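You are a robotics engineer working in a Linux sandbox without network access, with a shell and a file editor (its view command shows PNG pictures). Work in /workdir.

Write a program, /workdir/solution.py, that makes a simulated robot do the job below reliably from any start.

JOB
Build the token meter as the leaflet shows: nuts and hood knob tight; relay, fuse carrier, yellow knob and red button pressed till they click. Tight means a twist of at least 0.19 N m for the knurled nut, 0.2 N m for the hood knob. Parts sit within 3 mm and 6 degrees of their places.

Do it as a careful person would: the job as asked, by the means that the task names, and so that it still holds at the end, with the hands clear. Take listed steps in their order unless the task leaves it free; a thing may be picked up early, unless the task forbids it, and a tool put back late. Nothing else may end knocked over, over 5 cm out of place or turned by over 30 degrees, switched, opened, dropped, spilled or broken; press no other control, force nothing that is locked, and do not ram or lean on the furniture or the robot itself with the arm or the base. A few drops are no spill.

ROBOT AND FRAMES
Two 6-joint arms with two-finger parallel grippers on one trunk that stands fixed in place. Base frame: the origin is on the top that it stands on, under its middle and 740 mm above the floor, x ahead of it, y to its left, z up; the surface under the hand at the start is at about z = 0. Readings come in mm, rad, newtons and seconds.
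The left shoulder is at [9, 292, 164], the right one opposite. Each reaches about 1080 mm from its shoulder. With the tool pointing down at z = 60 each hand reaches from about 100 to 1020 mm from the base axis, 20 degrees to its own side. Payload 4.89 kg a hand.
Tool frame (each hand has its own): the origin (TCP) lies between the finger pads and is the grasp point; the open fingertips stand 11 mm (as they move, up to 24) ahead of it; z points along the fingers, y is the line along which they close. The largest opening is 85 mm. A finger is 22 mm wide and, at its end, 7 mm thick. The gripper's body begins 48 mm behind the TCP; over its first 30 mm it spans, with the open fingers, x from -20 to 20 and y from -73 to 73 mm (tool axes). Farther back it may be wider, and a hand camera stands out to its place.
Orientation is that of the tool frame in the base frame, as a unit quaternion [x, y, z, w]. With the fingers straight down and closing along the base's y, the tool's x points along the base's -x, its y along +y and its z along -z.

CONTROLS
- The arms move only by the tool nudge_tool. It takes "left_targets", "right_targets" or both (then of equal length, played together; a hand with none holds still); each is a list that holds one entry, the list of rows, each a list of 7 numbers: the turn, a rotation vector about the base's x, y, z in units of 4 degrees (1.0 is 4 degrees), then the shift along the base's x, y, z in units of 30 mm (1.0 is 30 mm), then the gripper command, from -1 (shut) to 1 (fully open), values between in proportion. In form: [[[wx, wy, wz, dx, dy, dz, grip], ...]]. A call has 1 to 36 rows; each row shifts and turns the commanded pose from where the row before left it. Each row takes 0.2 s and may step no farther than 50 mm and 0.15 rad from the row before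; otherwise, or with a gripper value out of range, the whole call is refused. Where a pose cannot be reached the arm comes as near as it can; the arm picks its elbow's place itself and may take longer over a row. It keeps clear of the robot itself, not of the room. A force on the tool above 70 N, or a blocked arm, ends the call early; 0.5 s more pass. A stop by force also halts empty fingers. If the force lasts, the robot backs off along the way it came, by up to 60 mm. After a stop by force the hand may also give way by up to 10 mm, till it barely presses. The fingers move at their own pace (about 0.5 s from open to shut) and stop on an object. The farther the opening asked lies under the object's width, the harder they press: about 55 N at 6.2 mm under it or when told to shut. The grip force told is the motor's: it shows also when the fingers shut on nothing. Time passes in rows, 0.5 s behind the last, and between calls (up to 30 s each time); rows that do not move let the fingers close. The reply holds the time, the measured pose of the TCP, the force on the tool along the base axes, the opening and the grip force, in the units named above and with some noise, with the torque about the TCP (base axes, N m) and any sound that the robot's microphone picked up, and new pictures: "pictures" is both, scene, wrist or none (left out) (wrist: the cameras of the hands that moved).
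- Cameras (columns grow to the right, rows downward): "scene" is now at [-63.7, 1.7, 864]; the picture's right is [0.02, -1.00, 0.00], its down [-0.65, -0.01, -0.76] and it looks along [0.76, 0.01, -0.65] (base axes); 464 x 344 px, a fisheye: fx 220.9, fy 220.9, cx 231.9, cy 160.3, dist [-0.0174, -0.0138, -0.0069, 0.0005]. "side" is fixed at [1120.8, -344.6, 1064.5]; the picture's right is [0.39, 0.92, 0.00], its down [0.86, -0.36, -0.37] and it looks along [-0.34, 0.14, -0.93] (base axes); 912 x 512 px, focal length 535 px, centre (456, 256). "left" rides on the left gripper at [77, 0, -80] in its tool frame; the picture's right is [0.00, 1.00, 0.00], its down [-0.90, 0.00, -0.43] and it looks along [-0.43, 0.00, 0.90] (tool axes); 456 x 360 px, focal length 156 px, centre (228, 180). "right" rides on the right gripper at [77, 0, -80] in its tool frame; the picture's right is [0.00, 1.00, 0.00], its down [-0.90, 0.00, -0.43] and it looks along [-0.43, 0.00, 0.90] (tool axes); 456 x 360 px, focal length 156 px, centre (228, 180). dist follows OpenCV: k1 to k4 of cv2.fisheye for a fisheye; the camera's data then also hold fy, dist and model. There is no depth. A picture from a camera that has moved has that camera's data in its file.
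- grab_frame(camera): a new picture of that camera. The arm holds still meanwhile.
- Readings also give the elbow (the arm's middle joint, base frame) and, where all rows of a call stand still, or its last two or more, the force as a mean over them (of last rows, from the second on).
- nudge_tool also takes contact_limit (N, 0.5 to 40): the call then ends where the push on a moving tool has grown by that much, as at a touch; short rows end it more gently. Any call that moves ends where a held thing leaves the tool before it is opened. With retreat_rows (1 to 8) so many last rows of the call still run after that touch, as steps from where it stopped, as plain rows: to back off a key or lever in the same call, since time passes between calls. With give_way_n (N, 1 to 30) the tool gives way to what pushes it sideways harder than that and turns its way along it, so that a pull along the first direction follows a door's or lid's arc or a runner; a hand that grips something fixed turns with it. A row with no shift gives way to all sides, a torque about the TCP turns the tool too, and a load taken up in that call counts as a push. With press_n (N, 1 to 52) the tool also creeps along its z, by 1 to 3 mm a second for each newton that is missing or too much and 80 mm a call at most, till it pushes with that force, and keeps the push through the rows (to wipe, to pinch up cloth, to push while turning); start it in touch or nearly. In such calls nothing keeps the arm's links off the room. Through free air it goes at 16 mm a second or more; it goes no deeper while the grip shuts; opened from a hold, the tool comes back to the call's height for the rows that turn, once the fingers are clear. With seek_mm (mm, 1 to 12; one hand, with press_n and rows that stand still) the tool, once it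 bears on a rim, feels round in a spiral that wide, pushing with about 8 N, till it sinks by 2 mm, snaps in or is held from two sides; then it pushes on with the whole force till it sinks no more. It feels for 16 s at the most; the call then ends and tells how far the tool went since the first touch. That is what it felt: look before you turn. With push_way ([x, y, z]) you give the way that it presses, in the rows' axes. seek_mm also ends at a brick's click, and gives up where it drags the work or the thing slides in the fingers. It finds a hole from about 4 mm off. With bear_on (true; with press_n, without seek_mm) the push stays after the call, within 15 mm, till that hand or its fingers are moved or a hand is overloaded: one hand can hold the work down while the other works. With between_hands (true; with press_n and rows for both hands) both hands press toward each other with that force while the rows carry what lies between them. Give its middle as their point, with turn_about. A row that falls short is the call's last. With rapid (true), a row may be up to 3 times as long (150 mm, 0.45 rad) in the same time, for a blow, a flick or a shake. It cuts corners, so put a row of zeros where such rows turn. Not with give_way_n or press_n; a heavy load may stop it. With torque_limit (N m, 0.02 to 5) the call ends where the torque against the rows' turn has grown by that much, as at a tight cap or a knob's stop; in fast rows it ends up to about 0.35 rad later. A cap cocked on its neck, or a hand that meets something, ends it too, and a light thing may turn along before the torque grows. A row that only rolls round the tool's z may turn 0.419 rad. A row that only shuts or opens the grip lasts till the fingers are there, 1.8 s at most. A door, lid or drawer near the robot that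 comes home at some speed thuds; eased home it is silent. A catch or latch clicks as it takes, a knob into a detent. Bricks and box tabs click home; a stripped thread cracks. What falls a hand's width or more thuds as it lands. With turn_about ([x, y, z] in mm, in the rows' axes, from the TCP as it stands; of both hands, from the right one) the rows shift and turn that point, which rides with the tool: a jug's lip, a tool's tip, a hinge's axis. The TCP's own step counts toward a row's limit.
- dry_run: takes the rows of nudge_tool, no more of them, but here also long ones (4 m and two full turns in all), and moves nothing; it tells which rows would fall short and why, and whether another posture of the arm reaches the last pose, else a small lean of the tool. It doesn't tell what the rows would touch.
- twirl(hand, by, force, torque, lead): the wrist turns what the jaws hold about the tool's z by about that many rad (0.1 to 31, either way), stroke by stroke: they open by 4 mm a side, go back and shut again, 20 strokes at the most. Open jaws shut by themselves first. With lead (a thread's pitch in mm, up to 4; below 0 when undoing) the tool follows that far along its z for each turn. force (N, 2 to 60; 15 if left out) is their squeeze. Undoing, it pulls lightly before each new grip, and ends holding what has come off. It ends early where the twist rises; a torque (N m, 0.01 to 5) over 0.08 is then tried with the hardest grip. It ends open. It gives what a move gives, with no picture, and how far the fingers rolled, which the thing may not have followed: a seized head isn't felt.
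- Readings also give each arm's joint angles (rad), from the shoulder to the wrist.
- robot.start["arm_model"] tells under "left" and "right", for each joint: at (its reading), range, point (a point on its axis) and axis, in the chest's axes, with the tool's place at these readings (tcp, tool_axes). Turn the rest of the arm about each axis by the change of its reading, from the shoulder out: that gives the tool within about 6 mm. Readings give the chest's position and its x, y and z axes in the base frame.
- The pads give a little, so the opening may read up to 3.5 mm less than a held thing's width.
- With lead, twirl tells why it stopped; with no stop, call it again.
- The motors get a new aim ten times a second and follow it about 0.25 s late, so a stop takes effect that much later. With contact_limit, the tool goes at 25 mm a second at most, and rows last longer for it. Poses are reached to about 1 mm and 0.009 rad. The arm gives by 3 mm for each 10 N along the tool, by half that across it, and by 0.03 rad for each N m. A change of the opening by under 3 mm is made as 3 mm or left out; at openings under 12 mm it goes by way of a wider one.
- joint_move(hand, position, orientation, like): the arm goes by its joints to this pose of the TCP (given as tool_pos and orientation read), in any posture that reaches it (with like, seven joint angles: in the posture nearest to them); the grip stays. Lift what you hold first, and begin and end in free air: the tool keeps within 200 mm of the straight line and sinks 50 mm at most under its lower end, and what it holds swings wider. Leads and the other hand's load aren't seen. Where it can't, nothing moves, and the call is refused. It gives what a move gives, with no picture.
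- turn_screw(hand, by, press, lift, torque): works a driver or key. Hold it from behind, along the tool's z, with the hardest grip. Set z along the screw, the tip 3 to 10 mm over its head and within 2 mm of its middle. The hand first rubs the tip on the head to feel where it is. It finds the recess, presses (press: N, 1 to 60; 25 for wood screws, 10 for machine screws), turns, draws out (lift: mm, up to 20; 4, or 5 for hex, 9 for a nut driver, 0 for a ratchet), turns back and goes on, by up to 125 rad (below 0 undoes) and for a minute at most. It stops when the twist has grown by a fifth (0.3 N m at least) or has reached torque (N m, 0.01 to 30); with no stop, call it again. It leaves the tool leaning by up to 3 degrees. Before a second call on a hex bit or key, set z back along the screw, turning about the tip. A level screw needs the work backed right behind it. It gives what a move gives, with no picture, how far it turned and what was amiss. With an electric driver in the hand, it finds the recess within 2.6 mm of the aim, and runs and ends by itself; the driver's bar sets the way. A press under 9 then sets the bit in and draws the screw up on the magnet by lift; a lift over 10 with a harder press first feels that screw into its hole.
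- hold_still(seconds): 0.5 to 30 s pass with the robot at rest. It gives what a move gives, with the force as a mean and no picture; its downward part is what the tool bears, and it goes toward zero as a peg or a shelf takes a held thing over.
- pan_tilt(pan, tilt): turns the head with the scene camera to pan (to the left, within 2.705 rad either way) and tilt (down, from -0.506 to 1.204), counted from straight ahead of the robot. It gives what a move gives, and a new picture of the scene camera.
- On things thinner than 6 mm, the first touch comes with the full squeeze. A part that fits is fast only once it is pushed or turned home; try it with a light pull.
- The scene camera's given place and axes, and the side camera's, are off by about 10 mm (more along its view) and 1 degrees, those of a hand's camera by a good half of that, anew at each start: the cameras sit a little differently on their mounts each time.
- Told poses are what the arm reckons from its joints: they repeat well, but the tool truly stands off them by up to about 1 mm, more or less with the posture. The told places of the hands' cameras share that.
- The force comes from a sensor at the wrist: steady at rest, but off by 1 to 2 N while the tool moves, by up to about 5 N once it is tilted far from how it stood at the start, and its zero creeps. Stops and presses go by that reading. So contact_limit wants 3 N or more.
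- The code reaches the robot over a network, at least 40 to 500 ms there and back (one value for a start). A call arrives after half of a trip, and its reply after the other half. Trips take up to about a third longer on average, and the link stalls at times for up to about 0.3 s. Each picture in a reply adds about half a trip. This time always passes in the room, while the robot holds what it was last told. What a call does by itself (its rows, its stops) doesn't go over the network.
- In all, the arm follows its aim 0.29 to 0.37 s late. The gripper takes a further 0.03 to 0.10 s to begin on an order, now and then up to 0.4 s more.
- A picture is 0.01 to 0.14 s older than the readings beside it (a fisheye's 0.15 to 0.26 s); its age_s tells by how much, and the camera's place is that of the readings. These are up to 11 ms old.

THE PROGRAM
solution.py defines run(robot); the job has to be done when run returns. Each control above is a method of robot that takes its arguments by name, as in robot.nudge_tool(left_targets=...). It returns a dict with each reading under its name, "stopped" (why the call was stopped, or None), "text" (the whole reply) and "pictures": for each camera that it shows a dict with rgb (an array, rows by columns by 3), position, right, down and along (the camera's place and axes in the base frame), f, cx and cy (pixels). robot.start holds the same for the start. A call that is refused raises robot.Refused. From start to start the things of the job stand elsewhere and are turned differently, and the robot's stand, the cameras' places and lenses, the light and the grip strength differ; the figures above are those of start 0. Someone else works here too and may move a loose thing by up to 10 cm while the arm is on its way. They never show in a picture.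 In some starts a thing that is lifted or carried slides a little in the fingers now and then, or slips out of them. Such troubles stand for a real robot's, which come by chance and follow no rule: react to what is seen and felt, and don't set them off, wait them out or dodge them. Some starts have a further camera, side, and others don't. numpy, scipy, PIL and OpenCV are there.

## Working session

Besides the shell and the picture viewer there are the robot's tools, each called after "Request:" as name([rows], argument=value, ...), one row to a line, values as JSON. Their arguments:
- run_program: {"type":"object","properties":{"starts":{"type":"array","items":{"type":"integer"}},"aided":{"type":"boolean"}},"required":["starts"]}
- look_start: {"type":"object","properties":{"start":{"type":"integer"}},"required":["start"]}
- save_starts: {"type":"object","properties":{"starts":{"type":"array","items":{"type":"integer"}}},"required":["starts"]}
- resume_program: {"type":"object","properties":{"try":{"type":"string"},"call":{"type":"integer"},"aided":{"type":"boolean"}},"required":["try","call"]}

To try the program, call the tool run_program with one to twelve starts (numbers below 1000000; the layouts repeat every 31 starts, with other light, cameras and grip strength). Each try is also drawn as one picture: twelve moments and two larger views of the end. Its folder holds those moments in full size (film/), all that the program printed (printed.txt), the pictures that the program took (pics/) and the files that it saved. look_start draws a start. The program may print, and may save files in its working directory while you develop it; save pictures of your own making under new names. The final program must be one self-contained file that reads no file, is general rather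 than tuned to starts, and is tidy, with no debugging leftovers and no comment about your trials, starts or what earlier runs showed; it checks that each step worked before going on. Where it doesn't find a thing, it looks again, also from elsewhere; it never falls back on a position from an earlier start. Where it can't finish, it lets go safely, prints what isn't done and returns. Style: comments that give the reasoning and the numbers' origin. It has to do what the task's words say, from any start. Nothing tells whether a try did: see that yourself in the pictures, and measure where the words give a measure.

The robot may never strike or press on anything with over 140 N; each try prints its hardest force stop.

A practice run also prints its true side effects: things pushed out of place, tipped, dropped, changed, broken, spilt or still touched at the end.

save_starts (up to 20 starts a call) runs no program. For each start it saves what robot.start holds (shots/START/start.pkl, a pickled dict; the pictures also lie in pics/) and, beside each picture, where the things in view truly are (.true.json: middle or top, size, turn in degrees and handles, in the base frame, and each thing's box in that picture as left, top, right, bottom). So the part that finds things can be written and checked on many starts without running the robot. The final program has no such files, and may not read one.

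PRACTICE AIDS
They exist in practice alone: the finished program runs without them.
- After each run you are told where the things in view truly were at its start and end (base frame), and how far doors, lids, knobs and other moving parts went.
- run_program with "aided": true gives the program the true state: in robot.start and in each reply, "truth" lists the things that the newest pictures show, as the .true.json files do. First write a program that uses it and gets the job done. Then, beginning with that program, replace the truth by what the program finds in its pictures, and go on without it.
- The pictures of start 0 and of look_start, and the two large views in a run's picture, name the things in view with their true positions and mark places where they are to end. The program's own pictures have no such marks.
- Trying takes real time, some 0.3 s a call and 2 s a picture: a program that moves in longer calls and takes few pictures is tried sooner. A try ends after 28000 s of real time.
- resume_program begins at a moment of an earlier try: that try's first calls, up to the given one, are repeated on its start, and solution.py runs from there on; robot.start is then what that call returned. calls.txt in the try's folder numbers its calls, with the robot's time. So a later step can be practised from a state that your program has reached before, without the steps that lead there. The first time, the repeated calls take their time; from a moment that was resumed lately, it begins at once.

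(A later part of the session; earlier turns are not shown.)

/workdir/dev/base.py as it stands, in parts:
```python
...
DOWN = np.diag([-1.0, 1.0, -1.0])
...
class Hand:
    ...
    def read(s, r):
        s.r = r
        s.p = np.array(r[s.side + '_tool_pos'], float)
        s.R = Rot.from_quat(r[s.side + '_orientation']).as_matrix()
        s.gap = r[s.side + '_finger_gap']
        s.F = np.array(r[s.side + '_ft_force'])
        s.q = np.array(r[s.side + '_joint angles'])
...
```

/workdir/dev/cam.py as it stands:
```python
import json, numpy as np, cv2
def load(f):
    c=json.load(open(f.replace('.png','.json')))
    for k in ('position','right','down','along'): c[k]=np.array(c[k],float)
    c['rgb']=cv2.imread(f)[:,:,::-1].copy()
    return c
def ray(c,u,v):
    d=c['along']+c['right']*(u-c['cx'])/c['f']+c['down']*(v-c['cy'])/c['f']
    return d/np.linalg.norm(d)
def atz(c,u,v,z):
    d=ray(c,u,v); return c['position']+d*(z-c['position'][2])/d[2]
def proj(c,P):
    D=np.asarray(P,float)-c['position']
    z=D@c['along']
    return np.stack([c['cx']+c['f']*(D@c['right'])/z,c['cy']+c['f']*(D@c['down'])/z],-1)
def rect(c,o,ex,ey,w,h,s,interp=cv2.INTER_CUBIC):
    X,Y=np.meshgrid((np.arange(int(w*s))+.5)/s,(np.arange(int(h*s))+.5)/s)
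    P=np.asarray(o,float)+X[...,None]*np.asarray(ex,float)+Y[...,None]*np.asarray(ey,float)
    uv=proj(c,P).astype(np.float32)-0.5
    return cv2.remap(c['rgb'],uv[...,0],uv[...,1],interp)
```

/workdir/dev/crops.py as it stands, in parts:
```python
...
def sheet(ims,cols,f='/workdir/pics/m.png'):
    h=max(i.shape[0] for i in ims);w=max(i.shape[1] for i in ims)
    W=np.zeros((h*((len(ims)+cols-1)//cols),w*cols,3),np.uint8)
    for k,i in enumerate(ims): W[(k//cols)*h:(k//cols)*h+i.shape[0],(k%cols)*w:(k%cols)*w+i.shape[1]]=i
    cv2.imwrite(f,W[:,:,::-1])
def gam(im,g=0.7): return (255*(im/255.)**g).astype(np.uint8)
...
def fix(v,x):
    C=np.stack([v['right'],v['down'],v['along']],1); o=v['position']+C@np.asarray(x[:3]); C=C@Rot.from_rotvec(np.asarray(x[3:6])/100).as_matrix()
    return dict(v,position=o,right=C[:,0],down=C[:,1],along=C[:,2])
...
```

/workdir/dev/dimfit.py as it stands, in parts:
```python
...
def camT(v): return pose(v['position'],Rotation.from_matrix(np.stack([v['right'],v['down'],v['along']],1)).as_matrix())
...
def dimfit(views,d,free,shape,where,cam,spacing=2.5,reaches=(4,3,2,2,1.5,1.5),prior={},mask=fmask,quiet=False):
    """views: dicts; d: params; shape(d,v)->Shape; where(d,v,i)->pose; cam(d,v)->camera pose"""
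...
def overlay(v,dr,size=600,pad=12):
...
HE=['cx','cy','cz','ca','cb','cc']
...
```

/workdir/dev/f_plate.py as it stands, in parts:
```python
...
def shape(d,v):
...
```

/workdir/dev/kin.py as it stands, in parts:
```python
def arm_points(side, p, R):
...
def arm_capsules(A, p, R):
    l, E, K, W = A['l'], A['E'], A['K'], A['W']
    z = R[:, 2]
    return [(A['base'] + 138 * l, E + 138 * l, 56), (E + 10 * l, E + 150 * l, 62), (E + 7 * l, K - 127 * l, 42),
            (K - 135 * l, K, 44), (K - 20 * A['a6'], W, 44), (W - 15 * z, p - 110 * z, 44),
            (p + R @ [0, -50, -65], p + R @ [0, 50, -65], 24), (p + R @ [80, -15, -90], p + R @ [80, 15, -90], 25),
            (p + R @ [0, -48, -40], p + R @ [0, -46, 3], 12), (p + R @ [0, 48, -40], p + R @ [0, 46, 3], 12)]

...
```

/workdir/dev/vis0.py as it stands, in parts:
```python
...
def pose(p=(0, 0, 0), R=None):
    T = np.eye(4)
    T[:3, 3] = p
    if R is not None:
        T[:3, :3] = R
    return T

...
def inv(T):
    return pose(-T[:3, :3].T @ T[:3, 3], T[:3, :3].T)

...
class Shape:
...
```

Request:
run_program(starts=[0], aided=true)

```text
start 0: the program ran to its end; ended at 100 s after 67 calls; force stops 0; side effects: token meter leaflet is still touched; picture: runs/008_start0/film.png
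truly, at the start (base frame, mm): timer board middle [723.0, -383.0, 13.0], turned 101.0 degrees; transformer middle [847.0, -331.0, 16.0], turned 103.0 degrees; token track middle [899.0, -547.0, 12.0], turned 51.0 degrees; gauge rail middle [930.0, -172.0, 6.0], turned -4.0 degrees; round magnet middle [943.0, -371.0, 9.0], turned 0.0 degrees; track cover middle [970.0, -89.0, 9.0], turned 89.0 degrees; cash cup middle [717.0, -526.0, 20.0], turned -177.0 degrees; meter hood middle [830.0, 85.0, 41.0], turned -3.0 degrees; relay middle [913.0, -449.0, 10.0], turned -85.0 degrees; fuse carrier middle [831.0, -405.0, 6.0], turned -115.0 degrees; knurled nut middle [665.0, -10.0, 8.0], turned -143.0 degrees; knurled nut middle [632.0, -134.0, 8.0], turned 57.0 degrees; hood knob middle [828.0, 209.0, 9.0], turned 165.0 degrees; minutes knob middle [601.0, -546.0, 9.0], turned 175.0 degrees; return button middle [742.0, 229.0, 9.0], turned -81.0 degrees; meter leaflet middle [486.0, -231.0, 133.0], turned 86.0 degrees
truly, at the end (base frame, mm): timer board middle [723.0, -383.0, 13.0], turned 101.0 degrees; transformer middle [847.0, -331.0, 16.0], turned 103.0 degrees; token track middle [899.0, -547.0, 12.0], turned 51.0 degrees; gauge rail middle [930.0, -172.0, 6.0], turned -4.0 degrees; round magnet middle [943.0, -371.0, 9.0], turned 0.0 degrees; track cover middle [970.0, -89.0, 9.0], turned 89.0 degrees; cash cup middle [717.0, -526.0, 20.0], turned -177.0 degrees; meter hood middle [830.0, 85.0, 41.0], turned -3.0 degrees; relay middle [913.0, -449.0, 10.0], turned -85.0 degrees; fuse carrier middle [831.0, -405.0, 6.0], turned -115.0 degrees; knurled nut middle [665.0, -10.0, 8.0], turned -143.0 degrees; knurled nut middle [632.0, -134.0, 8.0], turned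 57.0 degrees; hood knob middle [828.0, 209.0, 9.0], turned 165.0 degrees; minutes knob middle [601.0, -546.0, 9.0], turned 175.0 degrees; return button middle [742.0, 229.0, 9.0], turned -81.0 degrees; meter back plate middle [785.0, -150.0, 42.0], turned 90.0 degrees
04.3 -260.6   90.3] [389.0, -405.9, 433.1] [0.021 0.885] [1.6 0.2 0.2] [] None
8 [ 908.9 -259.6   89.1] [392.8, -406.0, 428.0] [0.023 0.901] [ 0.8  0.4 -0.6] [] None
9 [ 910.1 -259.9   90.4] [392.9, -406.9, 428.1] [0.019 0.899] [1.3 0.3 0.2] [] None
10 [ 914.5 -260.8   90.6] [396.1, -405.9, 424.9] [0.021 0.911] [0.4 0.  0.1] [] None
11 [ 917.2 -259.7   89.7] [397.9, -406.0, 422.0] [0.023 0.92 ] [ 0.3  0.2 -0.1] [] None
12 [ 919.4 -259.8   89.8] [400.0, -405.9, 418.2] [0.023 0.93 ] [1.1 0.1 0.3] [] None
13 [ 923.5 -259.6   89.7] [403.0, -406.1, 413.9] [0.021 0.941] [1.3 0.2 0. ] [] None
14 [ 926.1 -260.4   90.3] [404.0, -406.1, 414.0] [0.021 0.942] [1.1 0.1 0.5] [] None
15 [ 929.  -260.3   90.6] [406.0, -405.9, 411.0] [0.021 0.951] [ 1.3 -0.1  0.3] [] None
16 [ 932.  -259.2   89.5] [409.0, -405.9, 406.2] [0.019 0.965] [1.9 0.4 0.1] [] None
17 [ 935.  -260.4   89.8] [410.0, -406.1, 404.9] [0.021 0.969] [ 0.7  0.3 -0.6] [] None
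18 [ 938.1 -260.1   90. ] [412.9, -406.0, 400.0] [0.019 0.981] [ 0.7 -0.1  0.1] [] None
19 [ 941.1 -259.8   90.3] [415.1, -406.1, 397.1] [0.021 0.99 ] [ 1.   0.9 -0.7] [] None
20 [ 943.9 -259.8   89.8] [416.9, -405.0, 394.0] [0.023 1.   ] [ 1.1  0.6 -0.4] [] None
21 [ 946.9 -260.    89.9] [419.0, -405.8, 389.9] [0.019 1.009] [ 0.9  0.7 -0.4] [] None
22 [ 949.9 -260.    90. ] [422.0, -406.0, 387.1] [0.021 1.019] [1.4 0.3 0.1] [] None
23 [ 953.3 -260.    90. ] [424.0, -405.8, 383.0] [0.019 1.03 ] [ 0.8 -0.2  0. ] [] None
24 [ 955.6 -260.8   90.2] [425.9, -405.0, 380.0] [0.021 1.038] [ 0.7  0.9 -0.1] [] None
25 [ 959.1 -259.6   90.3] [428.1, -406.1, 376.2] [0.019 1.051] [0.8 0.5 0.2] [] None
26 [ 962.  -259.6   89.4] [430.0, -405.0, 372.9] [0.021 1.056] [1.1 0.5 0. ] [] None
27 [ 964.9 -260.4   90.1] [433.0, -405.1, 368.0] [0.021 1.072] [ 0.9  0.1 -0.7] [] None
28 [ 967.7 -260.4   90.5] [435.1, -406.1, 364.1] [0.019 1.082] [ 0.4  0.  -0.3] [] None
29 [ 971.3 -259.2   89.7] [437.9, -405.0, 357.0] [0.023 1.098] [1.2 0.9 0.1] [] None
30 [ 973.6 -259.6   91.6] [440.0, -405.0, 354.8] [0.021 1.107] [0.8 0.7 0.6] [] None
31 [ 977.4 -259.6   93.9] [442.1, -405.8, 349.1] [0.019 1.121] [1.3 0.7 0. ] [] None
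STOPPED stopped in row 1 (right hand): the arm was blocked (upper arm on something outside); the commanded pose is now the measured one
32 [ 976.  -259.6  107.9] [439.0, -406.0, 356.0] [0.019 1.101] [ 1.1  0.7 -0.4] [] stopped in row 1 (right hand): the arm was blocked (upper arm on something outside); the commanded pose is now the measured one
```

```bash
cd /workdir; python3 - <<'E'
import sys; sys.path.insert(0,'/workdir/dev')
from crops import *
exec(open('/workdir/dev/base.py').read()); exec(open('/workdir/dev/kin.py').read())
L=pickle.load(open('/workdir/runs/008_start0/log.pkl','rb'))
x=[1.29,-1.23,2.45]+list(np.radians([-.26,.2,.46])*100)
ims=[]
for k in ('ext90_85','ext90_44','ext90_20','ext0_85'):
    v=fix(L[k],x); R=v['rR']; p=v['rp']; s=2.2
    ex=R[:,1] if k.startswith('ext90') else R[:,0]
    im=gam(rect(v,p-ex*100-R[:,2]*260,ex,R[:,2],200,300,s),.5).copy()
    for a in range(-100,101,20):
        for b in range(-260,41,20): cv2.circle(im,(int((a+100)*s),int((b+260)*s)),2 if a==0 or b==0 else 1,(255,0,255),-1)
    ims.append(im)
a=np.hstack(ims)
b=np.hstack([gam(cv2.resize(L[k]['rgb'][180:,78:378],None,fx=1.95,fy=1.95,interpolation=cv2.INTER_CUBIC),.55) for k in('own85','own44','own12')])
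# capsule overlay on scene picture
st=pickle.load(open('/workdir/shots/0/start.pkl','rb')); c=st['pictures']['scene']; im=cv2.resize(c['rgb'],None,fx=2,fy=2)
def fe(P):
    D=P-c['position']; q=np.array([D@c['right'],D@c['down'],D@c['along']]); r=np.hypot(*q[:2]); t=np.arctan2(r,q[2]); td=t*(1+sum(k*t**(2*i+2) for i,k in enumerate(c['dist'])))
    return 2*(np.array([c['cx'],c['cy']])+c['f']*td*q[:2]/r)
for side in('left','right'):
    p=np.array(st[side+'_tool_pos']); A=arm_points(side,p,DOWN)
    for a0,b0,r in arm_capsules(A,p,DOWN)[:6]:
        for P in (a0,b0,(a0+b0)/2):
            w=P-c['position']; w/=np.linalg.norm(w); e1=np.cross(w,[0,0,1]); e1/=np.linalg.norm(e1); e2=np.cross(w,e1)
            cv2.polylines(im,[np.array([fe(P+r*(np.cos(t)*e1+np.sin(t)*e2)) for t in np.linspace(0,6.28,24)]).astype(np.int32)],True,(255,0,0),1)
W=np.zeros((a.shape[0]+b.shape[0]+560,1760,3),np.uint8); W[:a.shape[0],:a.shape[1]]=a; W[a.shape[0]:a.shape[0]+b.shape[0],:b.shape[1]]=b; W[-560:,:928]=im[128:]
cv2.imwrite('/workdir/pics/m.png',W[:,:,::-1])
E
```

```text
(no output)
```

View /workdir/pics/m.png

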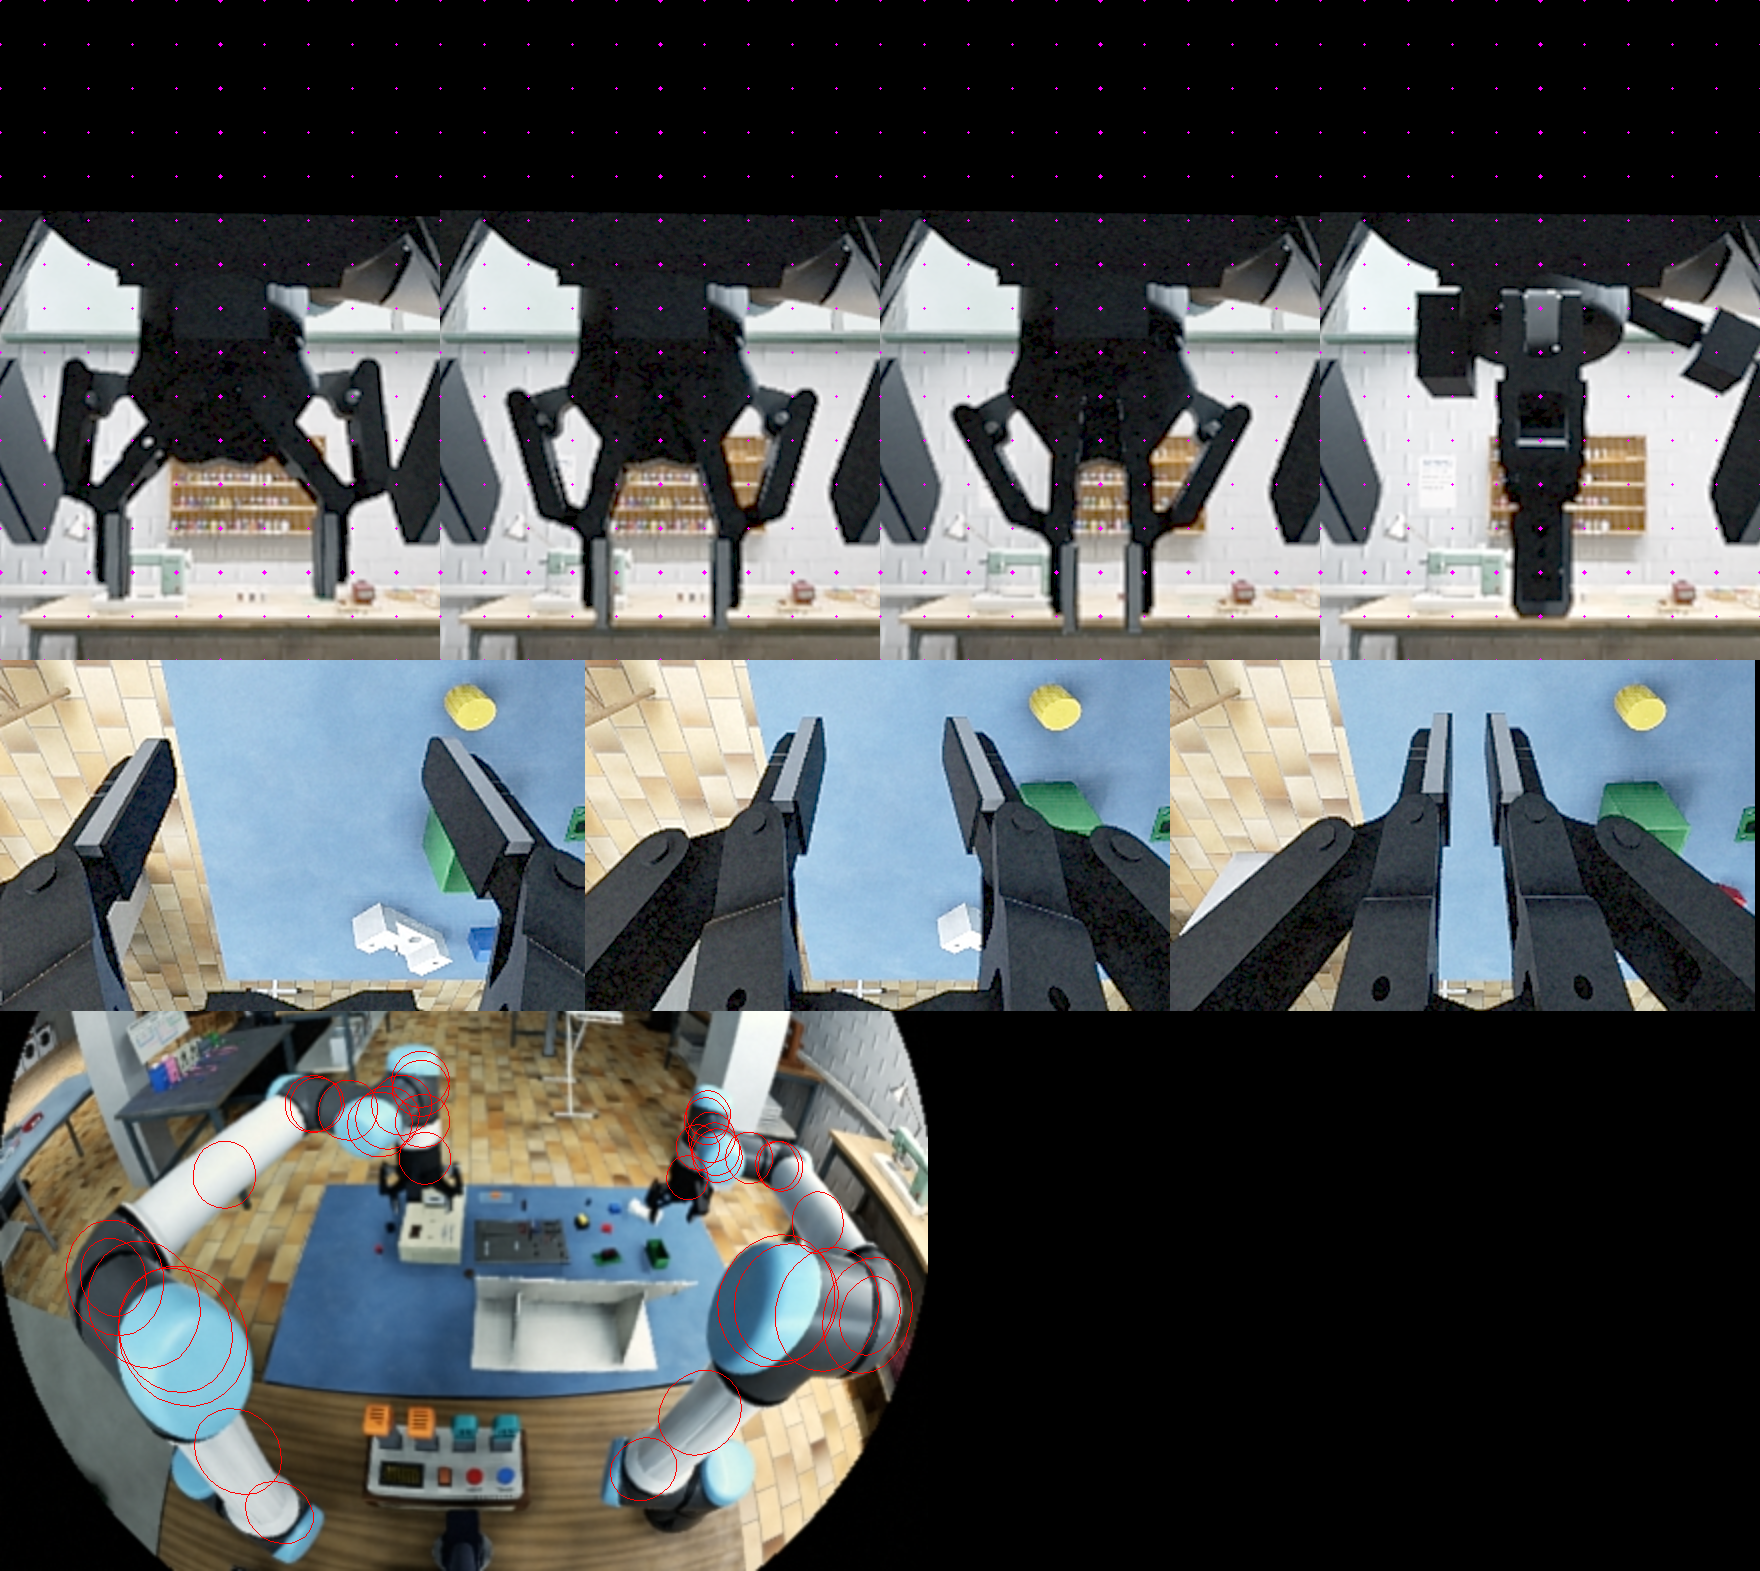

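```bash
cd /workdir
cd dev; cat > f_fing.py <<'E'
from dimfit import *
L=pickle.load(open('/workdir/runs/008_start0/log.pkl','rb'))
D=pickle.load(open('plate_d2.pkl','rb'))
def tip(gap): return 11+math.sqrt(57.5**2-(gap/2-5.5)**2)-44
def shape(d,v):
    g=v['gap']/2+d['dg']; t=tip(v['gap'])+d['dt']; lines=[];fill=[]
    for s in(-1,1):
        y0,y1=s*g,s*(g+d['th']); x=d['w']; z0=t-d['len']; z1=t-d['cz_']; xe=d['xe']
        lines+=[((x,y0,z0),(x,y0,z1)),((x,y1,z0),(x,y1,z1)),((x,y0,z0),(x,y1,z0)),((x,y0,z1),(x,y1,z1)),((-x,y0,z0),(-x,y0,z1)),((-xe,y0,t),(xe,y0,t))]
    return Shape(lines=lines)
full=lambda v:np.ones((360,456),np.uint8)
def where(d,v,i): return pose(v['tp'],v['tR'])
ims=[]
for k in ('own85','own60','own44','own30','own20','own12'):
    v=L[k]; print(k,np.round((inv(pose(v['tp'],v['tR']))@camT(v))[:3,3],2),end=' ')
    d=dict({k:D[k] for k in HE},dg=0,dt=0,th=7,w=11,len=37.5,cz_=3,xe=8)
    d,dr=dimfit([v],d,['dg','dt','th','len','cz_'],shape,where,handeye,1.0,(3,2,1.5,1.5),mask=full)
    ims.append(overlay(v,dr[0],900)[:340])
sheet(ims,2)
E
python3 f_fing.py
```

```text
own85 [ 77.66  -0.48 -80.14] med 0.176 dg=0.28 dt=0.62 th=6.66 len=37.52 cz_=3.07(±0.2)
own60 [ 77.66  -0.32 -80.04] med 0.115 dg=0.32 dt=0.68(±0.2) th=6.66 len=37.64(±0.2) cz_=3.26(±0.3)
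own44 [ 77.66  -0.32 -80.04] med 0.093 dg=0.26 dt=0.68(±0.3) th=6.67 len=37.59(±0.3) cz_=3.11(±0.4)
own30 [ 77.66  -0.32 -80.04] med 0.119 dg=0.22 dt=0.65(±0.5) th=6.68 len=37.57(±0.5) cz_=3.41(±0.5)
own20 [ 77.76  -0.32 -80.04] med 0.114 dg=0.21 dt=0.68(±0.7) th=6.68 len=37.54(±0.7) cz_=2.88(±0.7)
own12 [ 77.66  -0.32 -80.14] med 0.162 dg=0.11 dt=-0.68(±1.0) th=6.72 len=36.42(±1.0) cz_=1.90(±1.0)
```

View /workdir/pics/m.png

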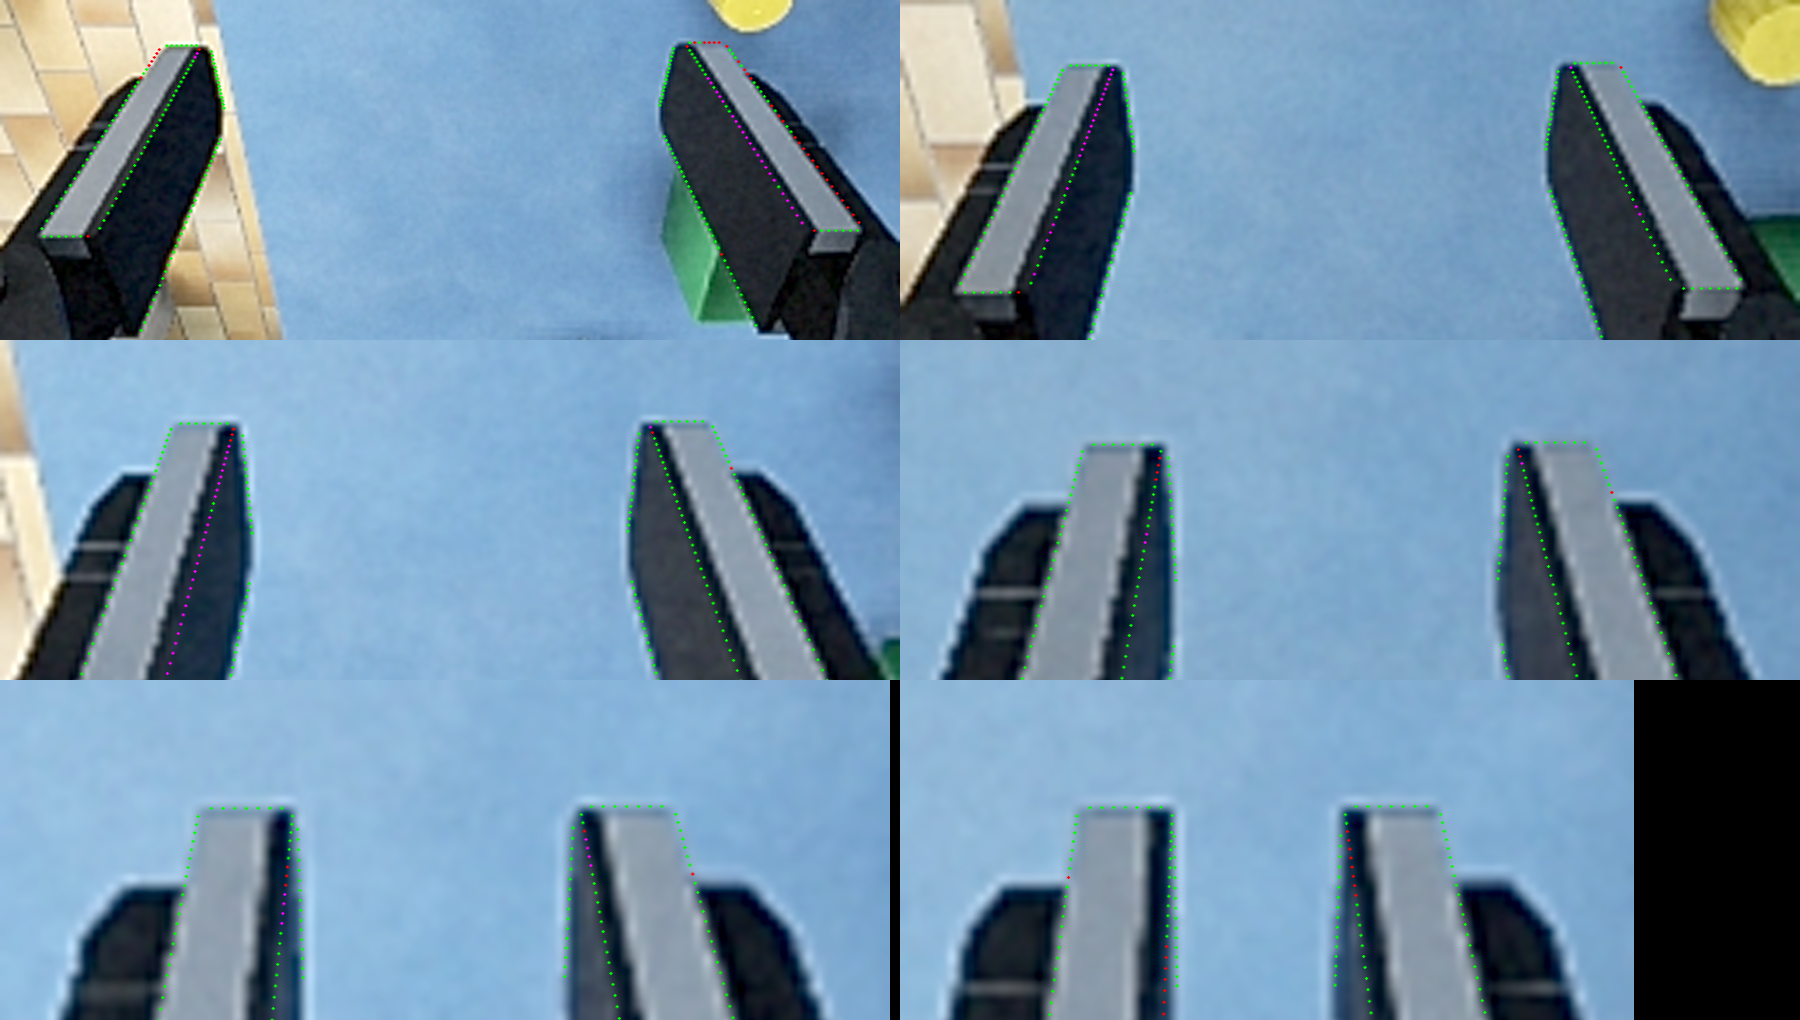

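```bash
cd /workdir; ls; ls dev; wc -l dev/*.py
```

```text
dev
pics
runs
shots
solution.py
start0
summ.py
ba.py
base.py
cam.py
crops.py
dimfit.py
e1.py
e2.py
e3.py
e4.py
f_fing.py
f_parts.py
f_plate.py
f_plate2.py
kin.py
mont.py
plate_d.pkl
plate_d2.pkl
truth.py
vis0.py
   36 dev/ba.py
   42 dev/base.py
   20 dev/cam.py
   24 dev/crops.py
   56 dev/dimfit.py
   14 dev/e1.py
   24 dev/e2.py
   66 dev/e3.py
   29 dev/e4.py
   19 dev/f_fing.py
   43 dev/f_parts.py
   24 dev/f_plate.py
   12 dev/f_plate2.py
   59 dev/kin.py
   17 dev/mont.py
    6 dev/truth.py
  108 dev/vis0.py
  599 total
```

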